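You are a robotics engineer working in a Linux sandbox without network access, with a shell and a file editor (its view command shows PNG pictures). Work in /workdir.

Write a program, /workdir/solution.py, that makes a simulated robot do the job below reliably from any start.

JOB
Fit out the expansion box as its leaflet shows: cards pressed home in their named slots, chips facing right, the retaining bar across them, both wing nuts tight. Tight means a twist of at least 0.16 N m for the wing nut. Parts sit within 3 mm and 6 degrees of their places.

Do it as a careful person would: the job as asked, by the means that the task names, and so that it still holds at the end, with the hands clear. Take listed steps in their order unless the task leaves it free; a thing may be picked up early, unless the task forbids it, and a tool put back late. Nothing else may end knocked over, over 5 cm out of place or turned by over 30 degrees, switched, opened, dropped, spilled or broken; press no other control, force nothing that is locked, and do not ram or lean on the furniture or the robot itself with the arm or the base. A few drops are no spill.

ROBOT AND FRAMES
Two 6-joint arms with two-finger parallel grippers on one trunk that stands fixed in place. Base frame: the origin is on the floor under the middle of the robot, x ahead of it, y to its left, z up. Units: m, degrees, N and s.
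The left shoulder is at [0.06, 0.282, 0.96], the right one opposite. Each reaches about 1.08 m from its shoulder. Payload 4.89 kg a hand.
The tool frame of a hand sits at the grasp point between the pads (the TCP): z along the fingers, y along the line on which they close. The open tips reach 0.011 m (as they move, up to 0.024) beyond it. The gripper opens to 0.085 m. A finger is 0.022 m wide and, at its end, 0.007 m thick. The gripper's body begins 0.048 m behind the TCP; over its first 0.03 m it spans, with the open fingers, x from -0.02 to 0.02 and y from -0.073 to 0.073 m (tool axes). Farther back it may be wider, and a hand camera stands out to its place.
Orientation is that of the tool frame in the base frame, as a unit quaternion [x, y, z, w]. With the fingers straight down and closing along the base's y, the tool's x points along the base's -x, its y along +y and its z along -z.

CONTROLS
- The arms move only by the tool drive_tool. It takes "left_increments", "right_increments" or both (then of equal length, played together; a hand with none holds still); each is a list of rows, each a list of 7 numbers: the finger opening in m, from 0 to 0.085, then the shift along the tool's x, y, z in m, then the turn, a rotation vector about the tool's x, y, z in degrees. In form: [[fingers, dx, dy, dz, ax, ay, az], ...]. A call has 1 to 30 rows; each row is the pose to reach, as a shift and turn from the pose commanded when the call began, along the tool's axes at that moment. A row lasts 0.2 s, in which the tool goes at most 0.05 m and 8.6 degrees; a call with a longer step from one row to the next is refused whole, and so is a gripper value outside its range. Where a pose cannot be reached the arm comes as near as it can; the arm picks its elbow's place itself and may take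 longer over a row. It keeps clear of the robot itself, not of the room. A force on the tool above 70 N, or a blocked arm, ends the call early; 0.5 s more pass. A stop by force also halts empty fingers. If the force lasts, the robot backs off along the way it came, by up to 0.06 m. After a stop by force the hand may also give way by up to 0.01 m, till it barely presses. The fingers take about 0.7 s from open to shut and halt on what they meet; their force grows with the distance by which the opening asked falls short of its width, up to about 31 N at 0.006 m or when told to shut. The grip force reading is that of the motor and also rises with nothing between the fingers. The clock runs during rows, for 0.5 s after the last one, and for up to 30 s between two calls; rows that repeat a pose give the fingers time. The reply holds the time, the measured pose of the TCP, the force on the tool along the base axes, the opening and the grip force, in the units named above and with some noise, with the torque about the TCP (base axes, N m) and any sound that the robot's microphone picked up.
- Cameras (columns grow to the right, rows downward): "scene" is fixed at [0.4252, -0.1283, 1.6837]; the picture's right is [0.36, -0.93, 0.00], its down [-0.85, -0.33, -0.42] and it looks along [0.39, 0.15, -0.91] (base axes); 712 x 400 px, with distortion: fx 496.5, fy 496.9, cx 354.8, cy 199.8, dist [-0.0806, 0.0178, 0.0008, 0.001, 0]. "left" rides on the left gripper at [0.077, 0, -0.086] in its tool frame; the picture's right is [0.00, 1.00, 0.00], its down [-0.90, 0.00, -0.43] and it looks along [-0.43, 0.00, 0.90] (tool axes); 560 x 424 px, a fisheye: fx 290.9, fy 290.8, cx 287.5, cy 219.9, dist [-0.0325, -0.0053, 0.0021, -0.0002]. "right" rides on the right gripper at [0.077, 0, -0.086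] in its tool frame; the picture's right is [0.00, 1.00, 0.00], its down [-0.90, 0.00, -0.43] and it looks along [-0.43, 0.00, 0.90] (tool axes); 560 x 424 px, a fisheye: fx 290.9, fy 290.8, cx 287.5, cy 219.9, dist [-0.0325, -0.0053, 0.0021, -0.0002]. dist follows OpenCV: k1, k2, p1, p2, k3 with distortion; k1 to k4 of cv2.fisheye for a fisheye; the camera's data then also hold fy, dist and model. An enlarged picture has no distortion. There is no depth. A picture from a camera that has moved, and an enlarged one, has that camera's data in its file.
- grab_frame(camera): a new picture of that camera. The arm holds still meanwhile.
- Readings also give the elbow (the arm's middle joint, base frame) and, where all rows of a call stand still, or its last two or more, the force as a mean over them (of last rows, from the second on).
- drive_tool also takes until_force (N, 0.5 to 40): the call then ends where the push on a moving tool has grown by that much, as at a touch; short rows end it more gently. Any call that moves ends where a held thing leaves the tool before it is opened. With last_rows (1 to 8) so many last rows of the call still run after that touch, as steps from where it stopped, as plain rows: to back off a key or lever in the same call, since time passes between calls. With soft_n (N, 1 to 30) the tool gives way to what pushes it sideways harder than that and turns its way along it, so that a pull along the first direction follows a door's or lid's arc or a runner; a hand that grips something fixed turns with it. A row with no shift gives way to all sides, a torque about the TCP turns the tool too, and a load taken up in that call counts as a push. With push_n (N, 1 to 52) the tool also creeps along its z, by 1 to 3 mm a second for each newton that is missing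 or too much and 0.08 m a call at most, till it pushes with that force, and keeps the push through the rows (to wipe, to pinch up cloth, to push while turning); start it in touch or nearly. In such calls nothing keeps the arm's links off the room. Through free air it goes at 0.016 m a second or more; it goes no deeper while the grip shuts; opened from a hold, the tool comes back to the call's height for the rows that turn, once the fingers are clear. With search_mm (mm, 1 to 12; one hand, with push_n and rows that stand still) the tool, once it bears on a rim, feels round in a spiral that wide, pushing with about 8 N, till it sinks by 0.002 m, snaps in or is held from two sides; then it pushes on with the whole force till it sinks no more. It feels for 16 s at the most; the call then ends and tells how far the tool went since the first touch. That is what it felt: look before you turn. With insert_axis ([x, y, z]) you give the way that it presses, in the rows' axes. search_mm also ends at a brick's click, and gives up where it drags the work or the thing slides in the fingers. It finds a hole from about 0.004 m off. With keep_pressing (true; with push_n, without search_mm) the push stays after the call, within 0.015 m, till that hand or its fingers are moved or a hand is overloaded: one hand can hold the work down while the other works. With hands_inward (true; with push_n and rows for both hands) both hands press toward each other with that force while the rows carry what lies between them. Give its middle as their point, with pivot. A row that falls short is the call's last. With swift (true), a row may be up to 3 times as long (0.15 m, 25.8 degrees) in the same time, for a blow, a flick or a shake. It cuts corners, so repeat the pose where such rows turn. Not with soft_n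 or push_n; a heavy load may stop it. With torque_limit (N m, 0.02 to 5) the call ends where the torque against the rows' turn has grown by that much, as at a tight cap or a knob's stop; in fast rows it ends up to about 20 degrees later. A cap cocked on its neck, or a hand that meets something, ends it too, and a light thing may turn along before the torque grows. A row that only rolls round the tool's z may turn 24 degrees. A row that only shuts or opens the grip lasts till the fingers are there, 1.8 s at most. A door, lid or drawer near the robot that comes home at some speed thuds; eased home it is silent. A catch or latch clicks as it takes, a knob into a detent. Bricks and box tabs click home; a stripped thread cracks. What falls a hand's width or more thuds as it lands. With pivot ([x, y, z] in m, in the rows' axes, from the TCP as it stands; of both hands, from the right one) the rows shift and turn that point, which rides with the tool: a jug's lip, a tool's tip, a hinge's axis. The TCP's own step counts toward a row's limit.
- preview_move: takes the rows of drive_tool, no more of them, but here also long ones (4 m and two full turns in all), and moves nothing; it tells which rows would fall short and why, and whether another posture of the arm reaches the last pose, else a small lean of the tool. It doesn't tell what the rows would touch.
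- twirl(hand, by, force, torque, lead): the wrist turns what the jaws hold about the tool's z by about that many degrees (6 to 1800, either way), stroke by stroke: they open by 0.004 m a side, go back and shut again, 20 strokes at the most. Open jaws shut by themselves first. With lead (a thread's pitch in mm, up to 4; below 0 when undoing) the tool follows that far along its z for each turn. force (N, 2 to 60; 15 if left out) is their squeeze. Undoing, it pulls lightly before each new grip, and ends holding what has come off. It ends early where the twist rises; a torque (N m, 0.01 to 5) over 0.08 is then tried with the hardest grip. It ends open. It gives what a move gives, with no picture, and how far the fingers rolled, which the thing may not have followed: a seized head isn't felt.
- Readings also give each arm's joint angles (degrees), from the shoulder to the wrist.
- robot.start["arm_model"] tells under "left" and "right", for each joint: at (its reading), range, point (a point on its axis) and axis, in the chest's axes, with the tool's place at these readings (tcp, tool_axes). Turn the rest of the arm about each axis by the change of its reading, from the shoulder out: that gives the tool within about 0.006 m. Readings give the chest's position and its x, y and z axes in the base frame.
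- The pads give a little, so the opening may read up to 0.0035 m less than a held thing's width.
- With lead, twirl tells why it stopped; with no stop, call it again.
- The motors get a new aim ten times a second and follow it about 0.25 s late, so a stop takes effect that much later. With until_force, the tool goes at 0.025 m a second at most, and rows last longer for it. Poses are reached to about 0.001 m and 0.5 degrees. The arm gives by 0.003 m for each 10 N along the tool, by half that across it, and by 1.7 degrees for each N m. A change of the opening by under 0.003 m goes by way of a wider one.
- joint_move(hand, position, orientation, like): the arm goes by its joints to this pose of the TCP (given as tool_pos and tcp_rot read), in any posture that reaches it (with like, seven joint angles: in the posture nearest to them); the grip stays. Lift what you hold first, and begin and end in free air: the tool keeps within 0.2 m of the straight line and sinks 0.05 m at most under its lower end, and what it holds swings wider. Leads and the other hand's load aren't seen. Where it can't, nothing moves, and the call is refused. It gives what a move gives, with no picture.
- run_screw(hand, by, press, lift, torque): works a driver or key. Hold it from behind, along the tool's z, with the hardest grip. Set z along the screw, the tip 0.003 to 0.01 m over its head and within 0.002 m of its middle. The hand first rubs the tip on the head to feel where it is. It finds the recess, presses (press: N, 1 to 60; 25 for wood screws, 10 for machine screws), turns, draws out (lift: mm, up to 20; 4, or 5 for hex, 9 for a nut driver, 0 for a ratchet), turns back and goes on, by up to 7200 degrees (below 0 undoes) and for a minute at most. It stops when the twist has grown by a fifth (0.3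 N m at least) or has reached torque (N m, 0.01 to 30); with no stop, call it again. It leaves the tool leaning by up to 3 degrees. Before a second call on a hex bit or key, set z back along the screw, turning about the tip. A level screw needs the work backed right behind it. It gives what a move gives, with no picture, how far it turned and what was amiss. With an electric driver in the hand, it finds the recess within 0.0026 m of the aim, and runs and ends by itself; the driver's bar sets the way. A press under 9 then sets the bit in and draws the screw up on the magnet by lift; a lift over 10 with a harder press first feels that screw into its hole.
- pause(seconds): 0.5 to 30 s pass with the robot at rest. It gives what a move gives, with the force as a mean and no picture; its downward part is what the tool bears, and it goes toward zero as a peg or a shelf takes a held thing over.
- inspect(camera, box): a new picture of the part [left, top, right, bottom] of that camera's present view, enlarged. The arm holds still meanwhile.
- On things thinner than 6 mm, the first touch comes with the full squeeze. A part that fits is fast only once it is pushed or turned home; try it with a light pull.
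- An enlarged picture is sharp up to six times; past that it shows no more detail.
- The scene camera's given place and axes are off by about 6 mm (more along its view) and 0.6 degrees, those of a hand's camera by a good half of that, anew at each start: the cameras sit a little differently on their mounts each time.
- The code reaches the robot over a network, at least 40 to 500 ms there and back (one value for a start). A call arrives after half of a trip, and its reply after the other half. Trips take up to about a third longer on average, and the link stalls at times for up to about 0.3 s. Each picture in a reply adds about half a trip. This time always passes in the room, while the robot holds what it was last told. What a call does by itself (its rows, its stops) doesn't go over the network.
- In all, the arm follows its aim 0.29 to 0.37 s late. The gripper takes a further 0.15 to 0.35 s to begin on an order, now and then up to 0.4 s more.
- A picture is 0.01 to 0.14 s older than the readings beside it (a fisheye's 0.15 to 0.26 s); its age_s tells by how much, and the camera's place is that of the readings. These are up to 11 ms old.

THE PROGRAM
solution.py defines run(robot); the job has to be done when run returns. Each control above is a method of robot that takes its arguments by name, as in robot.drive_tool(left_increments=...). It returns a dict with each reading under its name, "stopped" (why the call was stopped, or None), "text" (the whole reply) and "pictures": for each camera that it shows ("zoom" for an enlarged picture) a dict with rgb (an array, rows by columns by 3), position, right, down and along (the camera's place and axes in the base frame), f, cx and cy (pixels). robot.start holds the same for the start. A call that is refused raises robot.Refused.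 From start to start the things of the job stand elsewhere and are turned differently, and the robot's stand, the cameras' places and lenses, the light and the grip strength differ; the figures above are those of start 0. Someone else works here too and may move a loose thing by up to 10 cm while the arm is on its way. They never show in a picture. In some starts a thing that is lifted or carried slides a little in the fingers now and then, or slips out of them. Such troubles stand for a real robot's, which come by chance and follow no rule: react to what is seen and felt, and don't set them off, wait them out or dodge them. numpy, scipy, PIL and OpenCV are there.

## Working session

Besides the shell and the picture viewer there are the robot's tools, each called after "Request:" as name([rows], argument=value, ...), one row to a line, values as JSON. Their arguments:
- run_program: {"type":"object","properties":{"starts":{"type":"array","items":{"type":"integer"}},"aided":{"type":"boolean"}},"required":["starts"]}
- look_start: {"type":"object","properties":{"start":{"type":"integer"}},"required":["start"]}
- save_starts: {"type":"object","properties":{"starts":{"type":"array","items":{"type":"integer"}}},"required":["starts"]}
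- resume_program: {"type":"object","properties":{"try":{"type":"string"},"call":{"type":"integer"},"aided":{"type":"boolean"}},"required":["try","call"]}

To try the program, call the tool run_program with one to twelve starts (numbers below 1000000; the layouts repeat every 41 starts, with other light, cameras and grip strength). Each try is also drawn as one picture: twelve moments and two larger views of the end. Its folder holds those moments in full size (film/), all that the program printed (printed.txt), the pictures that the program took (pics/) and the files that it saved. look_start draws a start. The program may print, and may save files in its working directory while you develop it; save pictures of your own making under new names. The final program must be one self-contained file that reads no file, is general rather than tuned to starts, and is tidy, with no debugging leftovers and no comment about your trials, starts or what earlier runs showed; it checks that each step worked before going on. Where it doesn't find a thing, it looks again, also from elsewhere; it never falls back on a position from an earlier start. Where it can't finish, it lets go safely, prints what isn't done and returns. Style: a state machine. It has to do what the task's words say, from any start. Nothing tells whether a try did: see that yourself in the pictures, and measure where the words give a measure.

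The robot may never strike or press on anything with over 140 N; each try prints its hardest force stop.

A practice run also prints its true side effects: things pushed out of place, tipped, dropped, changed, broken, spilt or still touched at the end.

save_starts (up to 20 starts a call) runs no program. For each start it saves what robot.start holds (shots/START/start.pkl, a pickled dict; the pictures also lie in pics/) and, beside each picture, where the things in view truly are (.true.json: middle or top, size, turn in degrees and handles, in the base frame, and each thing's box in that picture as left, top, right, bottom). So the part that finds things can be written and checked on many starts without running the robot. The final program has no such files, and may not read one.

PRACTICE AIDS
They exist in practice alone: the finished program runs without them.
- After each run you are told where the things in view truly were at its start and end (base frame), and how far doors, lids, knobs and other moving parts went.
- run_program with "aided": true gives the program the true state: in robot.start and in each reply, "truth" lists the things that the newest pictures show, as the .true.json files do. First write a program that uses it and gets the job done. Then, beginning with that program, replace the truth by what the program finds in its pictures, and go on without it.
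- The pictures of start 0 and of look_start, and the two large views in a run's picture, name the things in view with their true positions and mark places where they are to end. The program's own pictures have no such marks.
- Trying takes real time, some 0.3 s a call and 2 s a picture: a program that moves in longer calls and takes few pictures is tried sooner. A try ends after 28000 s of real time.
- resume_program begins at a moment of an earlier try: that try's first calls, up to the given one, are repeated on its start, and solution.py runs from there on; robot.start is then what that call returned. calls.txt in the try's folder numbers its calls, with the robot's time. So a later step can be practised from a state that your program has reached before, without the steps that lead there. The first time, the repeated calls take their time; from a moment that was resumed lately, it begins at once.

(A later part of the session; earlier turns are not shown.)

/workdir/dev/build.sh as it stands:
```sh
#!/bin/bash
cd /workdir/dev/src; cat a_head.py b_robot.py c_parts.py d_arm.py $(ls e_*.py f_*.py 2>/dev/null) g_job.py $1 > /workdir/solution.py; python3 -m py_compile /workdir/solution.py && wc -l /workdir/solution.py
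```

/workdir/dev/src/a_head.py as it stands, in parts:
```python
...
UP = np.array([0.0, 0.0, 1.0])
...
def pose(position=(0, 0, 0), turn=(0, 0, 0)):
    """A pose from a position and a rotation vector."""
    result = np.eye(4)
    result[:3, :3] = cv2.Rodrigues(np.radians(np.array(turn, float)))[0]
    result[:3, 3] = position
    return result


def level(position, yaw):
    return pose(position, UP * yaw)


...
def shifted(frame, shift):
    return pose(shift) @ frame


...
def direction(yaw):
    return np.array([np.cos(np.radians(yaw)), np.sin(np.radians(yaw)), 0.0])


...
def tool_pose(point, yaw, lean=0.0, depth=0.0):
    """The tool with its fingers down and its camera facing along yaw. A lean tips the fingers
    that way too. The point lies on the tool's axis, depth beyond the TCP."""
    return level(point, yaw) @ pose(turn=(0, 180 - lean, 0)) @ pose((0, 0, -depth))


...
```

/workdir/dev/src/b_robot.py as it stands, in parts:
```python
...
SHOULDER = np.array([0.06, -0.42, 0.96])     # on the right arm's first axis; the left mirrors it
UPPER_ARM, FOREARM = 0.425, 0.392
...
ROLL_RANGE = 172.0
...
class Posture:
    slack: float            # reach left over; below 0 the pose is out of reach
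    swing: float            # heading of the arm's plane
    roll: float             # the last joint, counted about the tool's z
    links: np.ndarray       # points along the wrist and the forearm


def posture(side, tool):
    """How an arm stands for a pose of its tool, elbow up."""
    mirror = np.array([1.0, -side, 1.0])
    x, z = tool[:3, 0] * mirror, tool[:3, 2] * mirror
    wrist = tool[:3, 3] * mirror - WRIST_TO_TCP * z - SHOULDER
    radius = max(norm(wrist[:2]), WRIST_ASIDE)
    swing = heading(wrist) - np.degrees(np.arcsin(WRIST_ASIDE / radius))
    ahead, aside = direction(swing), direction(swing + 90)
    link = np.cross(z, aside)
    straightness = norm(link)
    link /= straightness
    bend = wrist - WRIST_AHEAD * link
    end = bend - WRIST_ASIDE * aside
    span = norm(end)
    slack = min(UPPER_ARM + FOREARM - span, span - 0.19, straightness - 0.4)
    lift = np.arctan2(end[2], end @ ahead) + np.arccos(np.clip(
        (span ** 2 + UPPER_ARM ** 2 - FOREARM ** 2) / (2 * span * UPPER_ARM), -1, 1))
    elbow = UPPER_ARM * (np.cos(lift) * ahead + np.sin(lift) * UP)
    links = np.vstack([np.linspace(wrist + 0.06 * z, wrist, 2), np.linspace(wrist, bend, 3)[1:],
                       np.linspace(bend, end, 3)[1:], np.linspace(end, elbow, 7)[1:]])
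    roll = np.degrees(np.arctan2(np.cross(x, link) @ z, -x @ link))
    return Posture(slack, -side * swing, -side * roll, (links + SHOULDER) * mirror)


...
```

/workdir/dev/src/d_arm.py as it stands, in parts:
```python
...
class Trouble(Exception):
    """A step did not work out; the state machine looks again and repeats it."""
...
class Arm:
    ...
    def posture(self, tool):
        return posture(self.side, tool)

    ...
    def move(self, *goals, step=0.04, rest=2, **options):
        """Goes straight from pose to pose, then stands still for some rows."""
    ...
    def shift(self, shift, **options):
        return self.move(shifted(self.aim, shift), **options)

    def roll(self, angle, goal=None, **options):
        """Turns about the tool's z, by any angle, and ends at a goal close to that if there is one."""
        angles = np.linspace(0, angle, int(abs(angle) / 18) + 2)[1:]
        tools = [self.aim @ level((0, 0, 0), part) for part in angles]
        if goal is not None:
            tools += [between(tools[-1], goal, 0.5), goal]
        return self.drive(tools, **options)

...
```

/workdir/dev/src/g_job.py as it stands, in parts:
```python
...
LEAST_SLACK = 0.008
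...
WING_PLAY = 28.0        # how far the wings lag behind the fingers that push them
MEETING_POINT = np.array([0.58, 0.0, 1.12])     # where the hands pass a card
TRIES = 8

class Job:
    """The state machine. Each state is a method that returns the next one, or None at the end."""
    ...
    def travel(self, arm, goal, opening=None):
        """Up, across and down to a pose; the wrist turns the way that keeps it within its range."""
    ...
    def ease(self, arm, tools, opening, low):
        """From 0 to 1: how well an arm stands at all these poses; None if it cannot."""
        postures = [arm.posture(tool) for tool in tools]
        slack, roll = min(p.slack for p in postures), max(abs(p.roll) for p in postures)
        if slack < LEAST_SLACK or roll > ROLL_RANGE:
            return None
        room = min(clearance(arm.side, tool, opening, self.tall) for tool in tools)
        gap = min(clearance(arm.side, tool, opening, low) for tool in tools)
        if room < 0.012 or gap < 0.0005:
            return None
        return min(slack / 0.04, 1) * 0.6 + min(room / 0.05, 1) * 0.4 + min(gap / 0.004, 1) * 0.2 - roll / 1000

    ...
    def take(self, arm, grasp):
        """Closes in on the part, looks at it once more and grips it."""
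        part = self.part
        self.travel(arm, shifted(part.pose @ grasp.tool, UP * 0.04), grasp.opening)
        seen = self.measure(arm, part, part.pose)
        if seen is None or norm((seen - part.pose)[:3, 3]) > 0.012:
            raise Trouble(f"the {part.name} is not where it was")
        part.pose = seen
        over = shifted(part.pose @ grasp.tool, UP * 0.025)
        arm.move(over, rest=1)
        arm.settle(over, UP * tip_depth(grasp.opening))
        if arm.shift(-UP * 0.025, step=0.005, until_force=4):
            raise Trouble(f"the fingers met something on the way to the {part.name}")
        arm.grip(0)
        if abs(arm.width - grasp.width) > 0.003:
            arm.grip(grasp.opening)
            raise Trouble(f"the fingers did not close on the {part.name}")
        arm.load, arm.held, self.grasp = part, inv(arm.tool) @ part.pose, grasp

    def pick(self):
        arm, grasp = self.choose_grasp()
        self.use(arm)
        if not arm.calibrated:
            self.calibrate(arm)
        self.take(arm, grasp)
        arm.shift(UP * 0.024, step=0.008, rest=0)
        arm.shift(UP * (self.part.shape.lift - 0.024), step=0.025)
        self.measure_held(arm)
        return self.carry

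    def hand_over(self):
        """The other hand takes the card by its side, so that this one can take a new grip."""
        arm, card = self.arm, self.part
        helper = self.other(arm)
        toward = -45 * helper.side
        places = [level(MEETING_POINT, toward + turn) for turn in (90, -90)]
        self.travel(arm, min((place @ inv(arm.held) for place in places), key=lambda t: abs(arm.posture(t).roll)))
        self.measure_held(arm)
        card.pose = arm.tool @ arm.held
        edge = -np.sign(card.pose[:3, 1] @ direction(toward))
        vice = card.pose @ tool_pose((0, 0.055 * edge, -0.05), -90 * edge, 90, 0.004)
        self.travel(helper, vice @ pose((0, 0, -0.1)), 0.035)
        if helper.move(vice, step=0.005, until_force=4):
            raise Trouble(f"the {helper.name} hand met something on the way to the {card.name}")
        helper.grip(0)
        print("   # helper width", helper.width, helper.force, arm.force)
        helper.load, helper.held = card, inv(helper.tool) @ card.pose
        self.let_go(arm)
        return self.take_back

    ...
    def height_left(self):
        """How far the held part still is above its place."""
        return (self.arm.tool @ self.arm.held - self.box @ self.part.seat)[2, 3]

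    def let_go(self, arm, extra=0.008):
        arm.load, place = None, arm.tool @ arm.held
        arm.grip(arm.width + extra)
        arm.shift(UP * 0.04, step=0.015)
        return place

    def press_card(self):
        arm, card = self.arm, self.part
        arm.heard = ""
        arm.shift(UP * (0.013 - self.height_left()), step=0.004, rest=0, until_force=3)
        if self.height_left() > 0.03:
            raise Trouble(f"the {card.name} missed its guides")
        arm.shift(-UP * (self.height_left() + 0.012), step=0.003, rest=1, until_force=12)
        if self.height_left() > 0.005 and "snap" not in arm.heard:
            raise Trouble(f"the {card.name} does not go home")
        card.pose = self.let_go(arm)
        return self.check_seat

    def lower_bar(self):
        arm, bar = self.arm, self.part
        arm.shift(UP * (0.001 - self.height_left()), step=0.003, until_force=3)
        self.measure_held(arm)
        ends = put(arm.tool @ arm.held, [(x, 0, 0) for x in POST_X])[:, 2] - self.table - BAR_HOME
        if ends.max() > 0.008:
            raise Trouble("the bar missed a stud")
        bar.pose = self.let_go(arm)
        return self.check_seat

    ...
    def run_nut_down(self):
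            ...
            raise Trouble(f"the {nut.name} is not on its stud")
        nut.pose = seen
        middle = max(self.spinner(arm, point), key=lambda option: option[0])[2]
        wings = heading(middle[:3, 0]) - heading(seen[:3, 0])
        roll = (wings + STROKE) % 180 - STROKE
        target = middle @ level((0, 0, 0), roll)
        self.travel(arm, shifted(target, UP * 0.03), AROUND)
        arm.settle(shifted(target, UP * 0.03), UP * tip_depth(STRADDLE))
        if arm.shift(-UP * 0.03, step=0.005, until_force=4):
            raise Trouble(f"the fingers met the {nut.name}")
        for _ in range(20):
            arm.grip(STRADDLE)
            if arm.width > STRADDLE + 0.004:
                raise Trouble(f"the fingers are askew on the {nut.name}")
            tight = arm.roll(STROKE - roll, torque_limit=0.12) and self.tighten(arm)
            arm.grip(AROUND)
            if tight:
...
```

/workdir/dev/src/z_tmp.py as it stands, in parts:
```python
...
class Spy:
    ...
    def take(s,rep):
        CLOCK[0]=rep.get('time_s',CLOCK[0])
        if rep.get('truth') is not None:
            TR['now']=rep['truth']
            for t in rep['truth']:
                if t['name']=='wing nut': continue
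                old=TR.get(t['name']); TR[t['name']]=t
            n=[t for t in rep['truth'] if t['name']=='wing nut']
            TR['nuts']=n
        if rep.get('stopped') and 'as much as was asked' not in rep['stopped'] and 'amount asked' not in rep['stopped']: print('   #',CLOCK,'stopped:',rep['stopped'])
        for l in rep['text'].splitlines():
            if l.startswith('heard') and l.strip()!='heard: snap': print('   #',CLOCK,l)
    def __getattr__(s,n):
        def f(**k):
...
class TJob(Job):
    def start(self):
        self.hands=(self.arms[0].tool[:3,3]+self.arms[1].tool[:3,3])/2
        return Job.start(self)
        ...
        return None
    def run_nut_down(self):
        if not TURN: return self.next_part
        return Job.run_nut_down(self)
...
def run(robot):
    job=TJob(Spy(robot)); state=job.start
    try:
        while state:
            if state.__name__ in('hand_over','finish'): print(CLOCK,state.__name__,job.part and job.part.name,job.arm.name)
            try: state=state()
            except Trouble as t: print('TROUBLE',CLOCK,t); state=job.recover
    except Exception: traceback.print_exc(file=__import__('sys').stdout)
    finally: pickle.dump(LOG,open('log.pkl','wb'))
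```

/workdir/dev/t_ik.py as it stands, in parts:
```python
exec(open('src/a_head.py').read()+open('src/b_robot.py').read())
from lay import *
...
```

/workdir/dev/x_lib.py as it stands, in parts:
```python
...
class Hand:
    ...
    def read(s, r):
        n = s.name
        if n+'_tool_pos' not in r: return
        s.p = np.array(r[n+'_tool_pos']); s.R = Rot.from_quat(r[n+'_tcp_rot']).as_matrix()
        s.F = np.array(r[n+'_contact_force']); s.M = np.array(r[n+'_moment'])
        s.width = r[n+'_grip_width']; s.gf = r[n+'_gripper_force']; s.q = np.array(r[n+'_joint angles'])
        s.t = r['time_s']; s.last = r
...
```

```bash
cd /workdir; head -18 runs/018_start1/printed.txt | cut -c1-150; grep -n "until_force" dev/e*.py | head -20
```

```text
NO LEAFLET
   start [ 0.2784  0.1727 43.9014] [ 0.0771  0.0352 -0.0213] [ 0.208   0.0822 -0.4   ]
    [ 0.5  0.3 41.7] [ 0.1  0.  -0. ] [-0.2 -0.1 -0.4] [-0.03 -0.02 -0.01]
    [ 0.3  0.3 40.5] [ 0.1  0.  -0. ] [ 0.1 -0.1 -0.9] [0.05 0.01 0.01]
    [ 0.6 -0.7 38.4] [ 0.1  0.  -0. ] [-0.2 -0.2 -0.7] [-0.   -0.04 -0.01]
    [ 0.6 -0.7 35.9] [ 0.1  0.  -0. ] [-0.3  0.  -0.7] [ 0.01  0.03 -0.04]
    [ 0.6 -0.5 34.9] [ 0.1  0.  -0. ] [ 0.2 -0.1 -0.5] [ 0.04 -0.   -0.05]
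    [ 0.4 -0.1 31.9] [ 0.1  0.  -0. ] [-0.  -0.8 -0.2] [-0.04 -0.01  0.02]
    [ 0.6 -0.2 30.8] [ 0.1  0.  -0. ] [ 0.  -0.6 -0. ] [-0.04 -0.02 -0.01]
    [ 0.3 -0.  28.7] [ 0.1  0.  -0. ] [ 0.1 -0.1 -0.4] [-0.02  0.01  0.  ]
    [ 0.3 -0.2 26.4] [ 0.1  0.  -0. ] [-0.3 -0.2 -0.6] [-0.04  0.01  0.01]
    [ 0.4 -0.  23.8] [ 0.1  0.  -0. ] [ 0.1 -0.3 -0.4] [ 0.01 -0.02 -0.02]
    [ 0.1 -0.1 22.9] [ 0.1  0.  -0. ] [ 0.3 -0.2 -0.4] [-0.   -0.01  0.  ]
    [ 0.1  0.1 20.7] [ 0.1  0.  -0. ] [-0.2  0.1 -0.3] [-0.03 -0.04  0.02]
    [ 0.3 -0.  18.4] [ 0.1  0.  -0. ] [ 0.1 -0.  -0.4] [-0.06 -0.   -0.01]
    [ 0.4 -0.  16.3] [ 0.1  0.  -0. ] [ 0.  -0.1 -0.2] [-0.02  0.02 -0.04]
time_s: 128.8
left_tool_pos: [0.4993, 0.4207, 1.1198]
dev/e5.py:34:        r=L.move(L.cp-[0,0,0.024],step=.003,until_force=5); L.say('down'); print(extra(r),tr(r,'retaining bar'))
dev/e5.py:42:        r=L.move(L.cp-[0,0,0.012],step=.002,until_force=3); L.say('down'); print(extra(r),tr(r,'wing nut'),L.p[2]-z0); L.zoom_at(L.p-[0,0,.03],4,'nut')
dev/e9.py:15:            r=L.move(L.cp-[0,0,0.010],step=.002,until_force=3); L.say(f'down {off}'); print(tr(r,'wing nut')[0])
```

```bash
cd /workdir/dev && python3 - <<'E'
p='src/d_arm.py'; s=open(p).read()
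s=s.replace('''    def roll(self''','''    def feel(self, shift, force=4.0, step=0.004):
        """Moves by a shift unless something bars the way; a passing jolt does not count."""
        goal = shifted(self.aim, shift)
        for _ in range(5):
            before = self.tool[:3, 3]
            if not self.move(goal, step=step, rest=0, until_force=force):
                return True
            print("   # jolt", round((self.tool[:3, 3] - before) @ shift / norm(shift) * 1000, 1), "of", round(norm(shift) * 1000, 1), self.force)
            if (self.tool[:3, 3] - before) @ shift < 0.001 * norm(shift):
                break
        return False

    def roll(self''')
open(p,'w').write(s)
p='src/g_job.py'; s=open(p).read()
s=s.replace("if arm.shift(-UP * 0.025, step=0.005, until_force=4):","if not arm.feel(-UP * 0.025):")
s=s.replace("if arm.shift(-UP * 0.03, step=0.005, until_force=4):","if not arm.feel(-UP * 0.03):")
s=s.replace("if helper.move(vice, step=0.005, until_force=4):","if not helper.feel(vice[:3, 2] * 0.1, step=0.005):")
s=s.replace("""        arm.shift(UP * (0.013 - self.height_left()), step=0.004, rest=0, until_force=3)
""","""        arm.feel(UP * (0.013 - self.height_left()))
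""")
s=s.replace("""        arm.shift(UP * (0.001 - self.height_left()), step=0.003, until_force=3)
""","""        arm.feel(UP * (0.001 - self.height_left()), step=0.003)
""")
s=s.replace(''' and "snap" not in arm.heard''',''' and not arm.heard''')
open(p,'w').write(s)
E
./build.sh z_truth.py
```

```text
987 /workdir/solution.py
```

Request:
run_program(starts=[1], aided=true)

```text
start 1: the program ran to its end; ended at 435 s after 283 calls; force stops 0; side effects: xb printer on the floor; picture: runs/019_start1/film.png
truly, at the start (base frame, m): expansion box middle [0.841, -0.022, 0.8], turned -85.0 degrees; retaining bar middle [0.84, 0.172, 0.759], turned -11.0 degrees; memory card middle [0.797, -0.327, 0.788], turned -93.0 degrees; video card middle [0.804, -0.217, 0.788], turned 87.0 degrees; sound card middle [0.795, -0.363, 0.788], turned -93.0 degrees; disk card middle [0.801, -0.255, 0.788], turned -93.0 degrees; printer card middle [0.799, -0.289, 0.788], turned 87.0 degrees; wing nut middle [0.765, 0.298, 0.748], turned 0.0 degrees; wing nut middle [0.962, 0.296, 0.748], turned -12.0 degrees; bar rest middle [0.84, 0.172, 0.747], turned -101.0 degrees; card holder middle [0.799, -0.29, 0.752], turned -93.0 degrees; microswitch middle [0.633, -0.69, 0.745], turned 70.0 degrees
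truly, at the end (base frame, m): expansion box middle [0.84, -0.022, 0.8], turned -85.0 degrees; retaining bar middle [0.84, 0.172, 0.759], turned -11.0 degrees; memory card middle [0.842, 0.05, 0.801], turned -85.0 degrees; video card middle [0.846, 0.015, 0.801], turned -84.0 degrees; sound card middle [0.849, -0.021, 0.801], turned -84.0 degrees; disk card middle [0.852, -0.057, 0.801], turned -84.0 degrees; printer card middle [0.593, -0.051, 0.005], turned 45.0 degrees; wing nut middle [0.765, 0.298, 0.748], turned 0.0 degrees; wing nut middle [0.962, 0.296, 0.748], turned -12.0 degrees; folded club t-shirt middle [0.582, 0.588, 0.771], turned -89.0 degrees; folded club t-shirt middle [0.585, 0.592, 0.75], turned -91.0 degrees
# jolt 0.2 of 31.1 [-0.2  0.1 -1.4]
TROUBLE [109.9, 62] the memory card missed its guides
   # jolt 10.0 of 30.6 [-0.1 -1.  -0.5]
   # jolt 0.5 of 30.6 [ 0.1 -0.2 -0.4]
TROUBLE [124.5, 73] the memory card missed its guides
   # jolt 9.0 of 30.6 [-1.3 -0.2 -1. ]
   # jolt -0.2 of 30.6 [-0.6 -0.3  0.3]
TROUBLE [138.9, 84] the memory card missed its guides
   # jolt 9.8 of 31.3 [-0.3  0.4  1.2]
   # jolt 1.9 of 31.3 [ 0.4 -0.4  0.3]
   # jolt -0.2 of 31.3 [-0.8  0.5  0.4]
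TROUBLE [150.5, 93] the memory card missed its guides
   # jolt 10.7 of 30.8 [-1.9  0.5  0.2]
   # jolt 0.6 of 30.8 [-3.7  0.2 -1.2]
TROUBLE [165.3, 104] the memory card missed its guides
   # jolt 10.8 of 31.0 [-0.1  0.  -2.1]
   # [185.5, 116] heard: pop
   # box moved [-0.      0.0001  0.    ]
   # slid [301.4, 188] disk card [0.117  1.0962 4.2101] 1
   # jolt 11.3 of 31.7 [-0.7 -1.4  0.2]
   # jolt 0.1 of 31.7 [-0.2 -0.7  0.5]
TROUBLE [313.0, 196] the disk card missed its guides
   # jolt 10.7 of 31.0 [-0.8 -1.4 -0.7]
   # jolt 0.0 of 31.0 [-1.7 -0.5  1. ]
TROUBLE [327.4, 207] the disk card missed its guides
   # jolt 10.4 of 31.1 [-0.4 -0.4  1.5]
   # jolt 0.0 of 31.1 [-0.2 -1.   0.2]
TROUBLE [336.2, 214] the disk card missed its guides
   # jolt 10.2 of 31.0 [-1.8 -0.3  0.3]
   # jolt 0.5 of 31.0 [ 0.3  0.2 -1.2]
TROUBLE [346.8, 222] the disk card missed its guides
   # jolt 10.8 of 31.3 [-0.9 -0.6 -0.8]
   # jolt 1.0 of 31.3 [ 0.1 -0.1 -1.4]
[391.5, 253] hand_over printer card right
   # slid [396.1, 255] printer card [-0.1332 -0.1308  6.299 ] 1
TROUBLE [400.4, 256] the left arm: a move fell short
[400.4, 256] hand_over printer card right
TROUBLE [404.2, 259] the left arm: a move fell short
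[404.2, 259] hand_over printer card right
TROUBLE [408.4, 263] the left arm: a move fell short
[408.4, 263] hand_over printer card right
TROUBLE [411.6, 266] the left arm: a move fell short
[411.6, 266] hand_over printer card right
TROUBLE [414.7, 269] the left arm: a move fell short
[414.7, 269] hand_over printer card right
TROUBLE [417.8, 272] the left arm: a move fell short
[417.8, 272] hand_over printer card right
TROUBLE [420.9, 275] the left arm: a move fell short
[420.9, 275] hand_over printer card right
TROUBLE [423.9, 278] the left arm: a move fell short
[423.9, 278] hand_over printer card right
TROUBLE [427.0, 281] the left arm: a move fell short
[427.0, 281] finish printer card right
   # [435.3, 283] heard: thud, thud
not done: printer card, retaining bar, left wing nut, right wing nut
```

```bash
cd /workdir/dev && cat > src/z_x1.py <<'E'

np.set_printoptions(precision=4, suppress=True, linewidth=170)
class R:
    def __init__(s,r):
        s.r=r; s.start=dict(r.start); s.start['pictures']={'left':None,'right':None}; s.last=None
    def __getattr__(s,n):
        def f(**k):
            s.last=getattr(s.r,n)(**k); return s.last
        return f
def run(robot):
    r=R(robot); job=Job(r); h,a=job.arms
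    job.box=level((.8495,-.0213,.74),-85)
    print(a.tool, a.posture(a.tool).roll)
    held=inv(tool_pose((0,0,-.008),90,0,.016))
    t=[t for t in robot.start['truth'] if t['name']=='printer card'][0]; print(t)
    card=level(np.array(t['centre'])+UP*.043,t['yaw'])
    edge=-np.sign(card[:3,1]@direction(-45))
    vice=card@tool_pose((0,.055*edge,-.05),-90*edge,90,.004)
    pre=vice@pose((0,0,-.1)); p=h.posture(pre); print(p.slack,p.swing,p.roll,p.links)
    try: job.travel(h,pre,.035)
    except Trouble as e: print(e)
    print(r.last['text']); print(pre, h.tool)
E
./build.sh z_x1.py
```

```text
892 /workdir/solution.py
```

Request:
resume_program(try="runs/019_start1", call=255, aided=true)

```text
start 1: the program ran to its end; ended at 407 s after 2 calls; force stops 2, the hardest at 79 N; side effects: xb video on the floor; xb printer on the floor; picture: runs/020_start1/film.png
truly, at the start (base frame, m): expansion box middle [0.841, -0.022, 0.8], turned -85.0 degrees; retaining bar middle [0.84, 0.172, 0.759], turned -11.0 degrees; memory card middle [0.797, -0.327, 0.788], turned -93.0 degrees; video card middle [0.804, -0.217, 0.788], turned 87.0 degrees; sound card middle [0.795, -0.363, 0.788], turned -93.0 degrees; disk card middle [0.801, -0.255, 0.788], turned -93.0 degrees; printer card middle [0.799, -0.289, 0.788], turned 87.0 degrees; wing nut middle [0.765, 0.298, 0.748], turned 0.0 degrees; wing nut middle [0.962, 0.296, 0.748], turned -12.0 degrees; bar rest middle [0.84, 0.172, 0.747], turned -101.0 degrees; card holder middle [0.799, -0.29, 0.752], turned -93.0 degrees; microswitch middle [0.633, -0.69, 0.745], turned 70.0 degrees
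truly, at the end (base frame, m): expansion box middle [0.841, -0.021, 0.8], turned -85.0 degrees; retaining bar middle [0.84, 0.172, 0.759], turned -11.0 degrees; memory card middle [0.855, -0.072, 0.78], turned -11.0 degrees; video card middle [0.52, -0.119, 0.004], turned 51.0 degrees; sound card middle [0.98, 0.014, 0.783], turned 1.0 degrees; disk card middle [0.802, -0.075, 0.815], turned 180.0 degrees; printer card middle [0.673, 0.002, 0.004], turned -174.0 degrees; wing nut middle [0.765, 0.298, 0.748], turned 0.0 degrees; wing nut middle [0.962, 0.296, 0.748], turned -12.0 degrees; bar rest middle [0.84, 0.172, 0.747], turned -101.0 degrees; card holder middle [0.89, -0.004, 0.817], turned 86.0 degrees; folded club t-shirt middle [0.582, 0.588, 0.771], turned -89.0 degrees
[[-0.7119  0.6992  0.0656  0.5689]
 [ 0.7     0.7141 -0.0139 -0.0231]
 [-0.0565  0.0361 -0.9977  1.0968]
 [ 0.      0.      0.      1.    ]] 71.2808540942987
{'name': 'printer card', 'centre': [0.673, 0.002, 0.004], 'size': [0.012, 0.11, 0.086], 'yaw': -174.0, 'tilt': 86, 'foot_top_z': [-0.005, 0.013]}
-0.3017668517578666 11.637436358587554 -179.99999999999997 [[ 0.6374  0.3411 -0.003 ]
 [ 0.6311  0.4008 -0.003 ]
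 [ 0.6311  0.4008  0.047 ]
 [ 0.6311  0.4008  0.097 ]
 [ 0.6176  0.4664  0.097 ]
 [ 0.6041  0.532   0.097 ]
 [ 0.5509  0.5211  0.1813]
 [ 0.4978  0.5102  0.2655]
 [ 0.4447  0.4992  0.3498]
 [ 0.3915  0.4883  0.4341]
 [ 0.3384  0.4773  0.5184]
 [ 0.2853  0.4664  0.6026]]
the left arm: a move fell short
time_s: 407.0
left_tool_pos: [0.62, 0.2216, 1.0054]
left_tcp_rot: [0.786, 0.164, -0.531, 0.27]
left_contact_force: [-0.4, -0.1, 0.7]
left_moment: [0.0, -0.02, 0.0]
left_grip_width: 0.0353
left_gripper_force: 0.1
left_joint angles: [-6.3, 47.4, 0.0, 54.2, 31.2, 59.0, 175.3]
left_elbow: [0.3722, 0.4465, 1.2486]
left hand out of reach, approached as far as the arm can: row 11 (row 11: joint 6 at its end (1 is at the shoulder); short by 0.008 m and 6.0 degrees)
right_tool_pos: [0.5689, -0.0231, 1.0969]
right_tcp_rot: [0.378, 0.925, 0.006, 0.033]
right_contact_force: [-0.9, -0.4, 0.0]
right_moment: [0.01, 0.02, 0.0]
right_grip_width: 0.0
right_gripper_force: 34.1
right_joint angles: [26.9, 17.9, 0.0, 76.7, 97.6, 92.4, 71.3]
right_elbow: [0.1738, -0.3539, 1.3618]
left joints allow a turn about the tool's z of: [350.0, 0.0]
chest position: [0.0001, 0.0, 0.96]
chest axes: [[1.0, 0.0, 0.0], [0.0, 1.0, 0.0001], [0.0, -0.0001, 1.0]]
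stops so far: 2, the hardest at 79 N
[[ 0.      0.9945  0.1045  0.6564]
 [-0.      0.1045 -0.9945  0.1601]
 [-1.      0.      0.     -0.003 ]
 [ 0.      0.      0.      1.    ]] [[ 0.382   0.5448 -0.7465  0.62  ]
 [-0.0289 -0.8003 -0.5989  0.2216]
 [-0.9237  0.2504 -0.29    1.0054]
 [ 0.      0.      0.      1.    ]]
```

```bash
cd /workdir/dev && python3 - <<'E'
p='src/g_job.py'; s=open(p).read()
a=s.index("        arm.heard = \"\"\n"); b=s.index("        card.pose = self.let_go(arm)\n        return self.check_seat")
s=s[:a]+'''        arm.heard = ""
        arm.feel(UP * (0.013 - self.height_left()), force=10)
        if self.height_left() > 0.03:
            raise Trouble(f"the {card.name} missed its guides")
        arm.shift(-UP * (self.height_left() + 0.012), step=0.003, rest=1, until_force=12)
        print("   # pressed", round(self.height_left() * 1000, 1), arm.heard)
        if self.height_left() > 0.005 and not arm.heard:
            raise Trouble(f"the {card.name} does not go home")
'''+s[b:]
open(p,'w').write(s)
p='src/z_truth.py'; s=open(p).read()
s=s.replace("""        for l in rep['text'].splitlines():
            if l.startswith('heard') and l.strip()!='heard: snap':""","""        for l in rep['text'].splitlines():
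            if 'short by' in l or 'out of reach' in l: print('   #',CLOCK,l,rep['left_joint angles'],rep['right_joint angles'])
            if l.startswith('heard') and l.strip() not in('heard: snap','heard: pop'):""")
open(p,'w').write(s)
s=s.replace("    job=TJob(Spy(robot)); state=job.start\n","    job=TJob(Spy(robot)); state=job.start; job.parts=job.parts[4:5]; job.part=job.parts[0]\n    for a in job.arms: a.calibrated=True\n    job.calibrate=lambda a:0\n").replace("state=job.recover","state=None")
open('src/z_tmp.py','w').write(s)
E
./build.sh z_tmp.py
```

```text
991 /workdir/solution.py
```

Request:
run_program(starts=[1], aided=true)

```text
start 1: the program ran to its end; ended at 84 s after 47 calls; force stops 0; side effects: none; picture: runs/021_start1/film.png
truly, at the start (base frame, m): expansion box middle [0.841, -0.022, 0.8], turned -85.0 degrees; retaining bar middle [0.84, 0.172, 0.759], turned -11.0 degrees; memory card middle [0.797, -0.327, 0.788], turned -93.0 degrees; video card middle [0.804, -0.217, 0.788], turned 87.0 degrees; sound card middle [0.795, -0.363, 0.788], turned -93.0 degrees; disk card middle [0.801, -0.255, 0.788], turned -93.0 degrees; printer card middle [0.799, -0.289, 0.788], turned 87.0 degrees; wing nut middle [0.765, 0.298, 0.748], turned 0.0 degrees; wing nut middle [0.962, 0.296, 0.748], turned -12.0 degrees; bar rest middle [0.84, 0.172, 0.747], turned -101.0 degrees; card holder middle [0.799, -0.29, 0.752], turned -93.0 degrees; microswitch middle [0.633, -0.69, 0.745], turned 70.0 degrees
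truly, at the end (base frame, m): expansion box middle [0.841, -0.022, 0.8], turned -85.0 degrees; retaining bar middle [0.84, 0.172, 0.759], turned -11.0 degrees; memory card middle [0.797, -0.327, 0.788], turned -93.0 degrees; video card middle [0.804, -0.217, 0.788], turned 87.0 degrees; sound card middle [0.795, -0.363, 0.788], turned -93.0 degrees; disk card middle [0.801, -0.255, 0.788], turned -93.0 degrees; printer card middle [0.856, -0.093, 0.801], turned -85.0 degrees; wing nut middle [0.765, 0.298, 0.748], turned 0.0 degrees; wing nut middle [0.962, 0.296, 0.748], turned -12.0 degrees; folded club t-shirt middle [0.582, 0.588, 0.771], turned -89.0 degrees; folded club t-shirt middle [0.585, 0.592, 0.75], turned -91.0 degrees
NO LEAFLET
   # pressed 0.1 heard: snap
[75.7, 45] finish None right
the expansion box is fitted out
```

```bash
cd /workdir/dev && python3 - <<'E'
s=open('src/z_tmp.py').read()
s=s.replace("    def run_nut_down(self):\n        if not","    def pick(self):\n        Job.pick(self); return self.hand_over\n    def run_nut_down(self):\n        if not")
open('src/z_tmp.py','w').write(s)
E
./build.sh z_tmp.py
```

```text
993 /workdir/solution.py
```

Request:
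run_program(starts=[1], aided=true)

```text
start 1: the program ran to its end; ended at 63 s after 36 calls; force stops 0; side effects: xb printer is still touched; picture: runs/022_start1/film.png
truly, at the start (base frame, m): expansion box middle [0.841, -0.022, 0.8], turned -85.0 degrees; retaining bar middle [0.84, 0.172, 0.759], turned -11.0 degrees; memory card middle [0.797, -0.327, 0.788], turned -93.0 degrees; video card middle [0.804, -0.217, 0.788], turned 87.0 degrees; sound card middle [0.795, -0.363, 0.788], turned -93.0 degrees; disk card middle [0.801, -0.255, 0.788], turned -93.0 degrees; printer card middle [0.799, -0.289, 0.788], turned 87.0 degrees; wing nut middle [0.765, 0.298, 0.748], turned 0.0 degrees; wing nut middle [0.962, 0.296, 0.748], turned -12.0 degrees; bar rest middle [0.84, 0.172, 0.747], turned -101.0 degrees; card holder middle [0.799, -0.29, 0.752], turned -93.0 degrees; microswitch middle [0.633, -0.69, 0.745], turned 70.0 degrees
truly, at the end (base frame, m): expansion box middle [0.841, -0.022, 0.8], turned -85.0 degrees; retaining bar middle [0.84, 0.172, 0.759], turned -11.0 degrees; memory card middle [0.797, -0.327, 0.788], turned -93.0 degrees; video card middle [0.804, -0.217, 0.788], turned 87.0 degrees; sound card middle [0.795, -0.363, 0.788], turned -93.0 degrees; disk card middle [0.801, -0.255, 0.788], turned -93.0 degrees; printer card middle [0.58, 0.0, 1.077], turned 45.0 degrees; wing nut middle [0.765, 0.298, 0.748], turned 0.0 degrees; wing nut middle [0.962, 0.296, 0.748], turned -12.0 degrees
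NO LEAFLET
[54.0, 33] hand_over printer card right
   # [63.1, 36] left hand out of reach, approached as far as the arm can: row 15 (row 15: the arm would meet the robot's body; short by 0.038 m and 4.0 degrees) [-31.4, -52.0, 0.0, 158.3, 147.3, 31.0, -36.6] [25.5, 23.3, 0.0, 63.5, 84.9, 85.4, 70.4]
TROUBLE [63.1, 36] the left arm: a move fell short
```

```bash
cd /workdir/dev && python3 - <<'E'
p='src/b_robot.py'; s=open(p).read()
s=s.replace("""    swing: float ""","""    cramped: bool           # the arm is folded too far, or its wrist is nearly straight
    swing: float """)
s=s.replace("""    slack = min(UPPER_ARM + FOREARM - span, span - 0.19, straightness - 0.4)
""","")
s=s.replace("return Posture(slack, -side * swing, -side * roll, (links + SHOULDER) * mirror)","""return Posture(UPPER_ARM + FOREARM - span, span < 0.25 or straightness < 0.4,
                   -side * swing, -side * roll, (links + SHOULDER) * mirror)""")
open(p,'w').write(s)
p='src/g_job.py'; s=open(p).read()
s=s.replace("if slack < LEAST_SLACK or roll > ROLL_RANGE:","if slack < LEAST_SLACK or roll > ROLL_RANGE or any(p.cramped for p in postures):")
s=s.replace("MEETING_POINT = np.array([0.58, 0.0, 1.12])     # where the hands pass a card\n","")
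s=s.replace("places = [level(MEETING_POINT, toward + turn)","places = [level((0.63, 0.1 * arm.side, 1.12), toward + turn)")
open(p,'w').write(s)
E
./build.sh z_tmp.py
```

```text
993 /workdir/solution.py
```

Request:
run_program(starts=[1], aided=true)

```text
start 1: the program ran to its end; ended at 123 s after 62 calls; force stops 0; side effects: none; picture: runs/023_start1/film.png
truly, at the start (base frame, m): expansion box middle [0.841, -0.022, 0.8], turned -85.0 degrees; retaining bar middle [0.84, 0.172, 0.759], turned -11.0 degrees; memory card middle [0.797, -0.327, 0.788], turned -93.0 degrees; video card middle [0.804, -0.217, 0.788], turned 87.0 degrees; sound card middle [0.795, -0.363, 0.788], turned -93.0 degrees; disk card middle [0.801, -0.255, 0.788], turned -93.0 degrees; printer card middle [0.799, -0.289, 0.788], turned 87.0 degrees; wing nut middle [0.765, 0.298, 0.748], turned 0.0 degrees; wing nut middle [0.962, 0.296, 0.748], turned -12.0 degrees; bar rest middle [0.84, 0.172, 0.747], turned -101.0 degrees; card holder middle [0.799, -0.29, 0.752], turned -93.0 degrees; microswitch middle [0.633, -0.69, 0.745], turned 70.0 degrees
truly, at the end (base frame, m): expansion box middle [0.841, -0.022, 0.8], turned -85.0 degrees; retaining bar middle [0.84, 0.172, 0.759], turned -11.0 degrees; memory card middle [0.797, -0.327, 0.788], turned -93.0 degrees; video card middle [0.804, -0.217, 0.788], turned 87.0 degrees; sound card middle [0.795, -0.363, 0.788], turned -93.0 degrees; disk card middle [0.801, -0.255, 0.788], turned -93.0 degrees; printer card middle [0.856, -0.093, 0.801], turned -85.0 degrees; wing nut middle [0.765, 0.298, 0.748], turned 0.0 degrees; wing nut middle [0.962, 0.296, 0.748], turned -12.0 degrees;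 folded club t-shirt middle [0.582, 0.588, 0.771], turned -89.0 degrees; folded club t-shirt middle [0.585, 0.592, 0.75], turned -91.0 degrees
NO LEAFLET
[54.1, 33] hand_over printer card right
   # helper width 0.0057 [ 0.74  0.59 -0.01] [-0.48  0.15 -0.3 ]
   # pressed -0.4 heard: snap
[118.0, 61] finish None right
the expansion box is fitted out
```

View /workdir/runs/023_start1/film.png

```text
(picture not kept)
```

```bash
cd /workdir/dev && sed -i 's/^        print("   # pressed".*$//; s/^        print("   # helper width".*$//' src/g_job.py && sed -i '/^$/N;/^\n        \(if self.height_left\|helper.load\)/D' src/g_job.py && ./build.sh z_truth.py
```

```text
987 /workdir/solution.py
```

Request:
run_program(starts=[1,7,8], aided=true)

```text
start 1: the program ran to its end; ended at 865 s after 467 calls; force stops 0; side effects: none; picture: runs/024_start1/film.png
truly, at the start (base frame, m): expansion box middle [0.841, -0.022, 0.8], turned -85.0 degrees; retaining bar middle [0.84, 0.172, 0.759], turned -11.0 degrees; memory card middle [0.797, -0.327, 0.788], turned -93.0 degrees; video card middle [0.804, -0.217, 0.788], turned 87.0 degrees; sound card middle [0.795, -0.363, 0.788], turned -93.0 degrees; disk card middle [0.801, -0.255, 0.788], turned -93.0 degrees; printer card middle [0.799, -0.289, 0.788], turned 87.0 degrees; wing nut middle [0.765, 0.298, 0.748], turned 0.0 degrees; wing nut middle [0.962, 0.296, 0.748], turned -12.0 degrees; bar rest middle [0.84, 0.172, 0.747], turned -101.0 degrees; card holder middle [0.799, -0.29, 0.752], turned -93.0 degrees; microswitch middle [0.633, -0.69, 0.745], turned 70.0 degrees
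truly, at the end (base frame, m): expansion box middle [0.841, -0.023, 0.8], turned -85.0 degrees; retaining bar middle [0.85, -0.021, 0.849], turned -85.0 degrees; memory card middle [0.843, 0.05, 0.801], turned -85.0 degrees; video card middle [0.846, 0.014, 0.801], turned -85.0 degrees; sound card middle [0.85, -0.022, 0.801], turned -85.0 degrees; disk card middle [0.853, -0.058, 0.801], turned -85.0 degrees; printer card middle [0.826, -0.2, 0.784], turned 94.0 degrees; wing nut middle [0.84, 0.082, 0.861], turned -98.0 degrees; wing nut middle [0.859, -0.125, 0.861], turned -156.0 degrees; folded club t-shirt middle [0.582, 0.588, 0.771], turned -89.0 degrees; folded club t-shirt middle [0.585, 0.592, 0.75], turned -91.0 degrees
NO LEAFLET
   # slid [99.4, 56] memory card [0.6462 0.051  4.477 ] 0
   # slid [261.9, 156] printer card [ 0.4881 -1.0068 13.5904] 3
   # [267.9, 157] stopped: stopped in row 24 (right hand): the held thing left the tool; the commanded pose is now the measured one
TROUBLE [267.9, 157] the printer card slipped out of the right hand
  found {'name': 'printer card', 'centre': [0.826, -0.197, 0.784], 'size': [0.012, 0.11, 0.086], 'yaw': 93.0, 'tilt': 101, 'foot_top_z': [0.757, 0.811]}
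GIVE UP {'name': 'printer card', 'centre': [0.826, -0.197, 0.784], 'size': [0.012, 0.11, 0.086], 'yaw': 93.0, 'tilt': 101, 'foot_top_z': [0.757, 0.811]}
   # twist -0.004 90.4 0.0143 [-0.02  0.01  0.07]
   # twist 0.162 102.0 0.0166 [-0.88  0.2  -0.21]
   # twist 0.202 108.3 0.0166 [-2.52 -0.9   0.37]
   # twist 0.226 112.3 0.0169 [ 0.03  0.08 -0.07]
   # twist 0.274 116.0 0.0174 [-2.5  -1.16  0.32]
the left wing nut is tight at 0.27 N m
TROUBLE [592.5, 331] the left arm: a move fell short
  found {'name': 'wing nut', 'centre': [0.962, 0.296, 0.748], 'size': [0.033, 0.013, 0.017], 'yaw': -12.0, 'tilt': 0, 'foot_top_z': [0.74, 0.757]}
   # twist 0.006 -9.5 0.0152 [ 0.04 -0.11  0.15]
   # twist 0.062 2.4 0.0152 [-0.46 -0.07  0.15]
   # twist 0.206 14.4 0.0168 [-0.49  0.81  0.04]
   # twist 0.258 18.3 0.0163 [ 0.07  0.49 -0.06]
the right wing nut is tight at 0.26 N m
[860.1, 466] finish None right
the expansion box is fitted out

start 7: the program ran to its end; ended at 750 s after 472 calls; force stops 0; side effects: none; picture: runs/024_start7/film.png
truly, at the start (base frame, m): expansion box middle [0.738, 0.062, 0.8], turned 96.0 degrees; retaining bar middle [0.821, 0.283, 0.759], turned -1.0 degrees; memory card middle [0.716, -0.234, 0.788], turned -97.0 degrees; video card middle [0.729, -0.124, 0.788], turned 83.0 degrees; sound card middle [0.712, -0.27, 0.788], turned -97.0 degrees; disk card middle [0.725, -0.162, 0.788], turned -97.0 degrees; printer card middle [0.721, -0.196, 0.788], turned 83.0 degrees; wing nut middle [0.682, 0.333, 0.748], turned 1.0 degrees; wing nut middle [0.733, 0.38, 0.748], turned -31.0 degrees; card holder middle [0.721, -0.197, 0.752], turned -97.0 degrees; expansion box leaflet middle [0.903, 0.013, 0.889], turned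 -93.0 degrees; microswitch middle [0.533, -0.59, 0.745], turned 70.0 degrees; bar rest middle [0.821, 0.283, 0.747], turned -91.0 degrees
truly, at the end (base frame, m): expansion box middle [0.738, 0.062, 0.8], turned 96.0 degrees; retaining bar middle [0.73, 0.06, 0.849], turned -84.0 degrees; memory card middle [0.736, -0.01, 0.801], turned 96.0 degrees; video card middle [0.733, 0.025, 0.801], turned 96.0 degrees; sound card middle [0.729, 0.061, 0.801], turned 96.0 degrees; disk card middle [0.726, 0.097, 0.801], turned 96.0 degrees; printer card middle [0.722, 0.133, 0.801], turned 96.0 degrees; wing nut middle [0.739, -0.042, 0.861], turned -108.0 degrees; wing nut middle [0.719, 0.165, 0.861], turned -90.0 degrees; microswitch middle [0.533, -0.59, 0.745], turned 70.0 degrees; folded club t-shirt middle [0.482, 0.688, 0.771], turned -89.0 degrees; microswitch middle [0.524, -0.659, 0.745], turned -165.0 degrees
   # slid [84.3, 56] memory card [0.0847 0.7895 2.7018] 0
   # slid [167.7, 114] sound card [0.5361 0.345  5.7046] 1
   # moved [303.8, 206] left wing nut [0.051 0.047 0.   ] -32.0 0
TROUBLE [303.8, 206] the left wing nut is not where it was
  found {'name': 'wing nut', 'centre': [0.647, 0.42, 0.748], 'size': [0.033, 0.013, 0.017], 'yaw': 6.0, 'tilt': 0, 'foot_top_z': [0.74, 0.757]}
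   # twist -0.0 94.0 0.0151 [ 0.42 -0.01  0.08]
   # twist 0.194 105.5 0.0172 [-0.51 -0.15  0.25]
   # twist 0.2 109.4 0.0176 [ 0.01 -0.64 -0.19]
   # twist 0.23 113.4 0.0176 [-2.35 -0.88  0.2 ]
   # twist 0.26 117.2 0.018 [-2.45 -0.84  0.66]
the left wing nut is tight at 0.26 N m
   # twist -0.002 92.1 0.0153 [-0.22  0.06  0.2 ]
   # twist 0.176 104.0 0.0174 [-0.19  0.56 -0.38]
   # twist 0.19 109.1 0.0182 [-1.81  2.32  0.4 ]
   # twist 0.26 113.5 0.0178 [-1.9   2.77 -0.04]
the right wing nut is tight at 0.26 N m
[745.0, 471] finish None left
the expansion box is fitted out

start 8: the program ran to its end; ended at 799 s after 510 calls; force stops 0; side effects: none; picture: runs/024_start8/film.png
truly, at the start (base frame, m): expansion box middle [0.748, -0.057, 0.8], turned -77.0 degrees; retaining bar middle [0.733, 0.121, 0.759], turned 4.0 degrees; memory card middle [0.717, -0.369, 0.788], turned -84.0 degrees; video card middle [0.707, -0.259, 0.788], turned 96.0 degrees; sound card middle [0.721, -0.405, 0.788], turned -84.0 degrees; disk card middle [0.71, -0.297, 0.788], turned -84.0 degrees; printer card middle [0.714, -0.331, 0.788], turned 96.0 degrees; wing nut middle [0.727, 0.289, 0.748], turned 142.0 degrees; wing nut middle [0.864, 0.361, 0.748], turned -99.0 degrees; card holder middle [0.714, -0.332, 0.752], turned -84.0 degrees; bar rest middle [0.733, 0.121, 0.747], turned -86.0 degrees; microswitch middle [0.533, -0.69, 0.745], turned 70.0 degrees; stick shaft middle [0.699, -0.755, 0.788], turned -90.0 degrees; gate plate middle [0.659, -0.755, 0.761], turned -90.0 degrees; parts rest middle [0.677, -0.755, 0.749], turned -90.0 degrees; microswitch middle [0.585, -0.751, 0.745], turned 10.0 degrees
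truly, at the end (base frame, m): expansion box middle [0.748, -0.057, 0.8], turned -77.0 degrees; retaining bar middle [0.755, -0.055, 0.849], turned -77.0 degrees; memory card middle [0.74, 0.015, 0.801], turned -77.0 degrees; video card middle [0.748, -0.02, 0.801], turned -77.0 degrees; sound card middle [0.756, -0.055, 0.801], turned -77.0 degrees; disk card middle [0.764, -0.09, 0.801], turned -77.0 degrees; printer card middle [0.772, -0.125, 0.801], turned -77.0 degrees; wing nut middle [0.733, 0.046, 0.861], turned 81.0 degrees; wing nut middle [0.779, -0.157, 0.861], turned -127.0 degrees; folded club t-shirt middle [0.482, 0.588, 0.771], turned -89.0 degrees; folded club t-shirt middle [0.485, 0.592, 0.75], turned -91.0 degrees; card holder middle [0.714, -0.332, 0.752], turned -84.0 degrees
[116.0, 81] hand_over video card right
   # jolt 11.8 of 31.3 [ 0.  -0.7 -1.1]
TROUBLE [300.0, 204] the right arm: a move fell short
  found {'name': 'retaining bar', 'centre': [0.733, 0.121, 0.759], 'size': [0.228, 0.02, 0.008], 'yaw': 4.0, 'tilt': 0, 'foot_top_z': [0.755, 0.763]}
TROUBLE [347.5, 243] the left arm: a move fell short
  found {'name': 'wing nut', 'centre': [0.727, 0.289, 0.748], 'size': [0.033, 0.013, 0.017], 'yaw': 142.0, 'tilt': 0, 'foot_top_z': [0.74, 0.757]}
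   # twist 0.006 92.3 0.0145 [-0.14 -0.03  0.01]
   # twist 0.18 104.0 0.017 [-0.64 -0.49  0.15]
   # twist 0.204 108.4 0.0173 [-0.12  0.13  0.06]
   # twist 0.266 112.7 0.017 [-0.58 -2.63 -0.13]
the left wing nut is tight at 0.27 N m
TROUBLE [566.8, 373] the left arm: a move fell short
  found {'name': 'wing nut', 'centre': [0.864, 0.361, 0.748], 'size': [0.033, 0.013, 0.017], 'yaw': -99.0, 'tilt': 0, 'foot_top_z': [0.74, 0.757]}
   # slid [587.1, 387] right wing nut [ 0.1289 -2.0807 -0.7962] 0
TROUBLE [592.2, 388] the left arm: a move fell short
TROUBLE [595.7, 392] the left arm: a move fell short
   # twist -0.008 -33.6 0.0152 [ 0.06 -0.06 -0.08]
   # twist 0.11 -22.1 0.0162 [-0.1   0.1   0.05]
   # twist 0.242 -11.5 0.0173 [-0.41 -0.17  2.27]
the right wing nut is tight at 0.24 N m
[795.1, 509] finish None right
TROUBLE [798.9, 510] the right arm: a move fell short
Traceback (most recent call last):
  File "solution.py", line 984, in run
    try: state=state()
               ~~~~~^^
  File "solution.py", line 859, in recover
    return self.run_nut_down if self.part.seated else self.find_part
                                ^^^^^^^^^^^^^^^^
AttributeError: 'NoneType' object has no attribute 'seated'
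```

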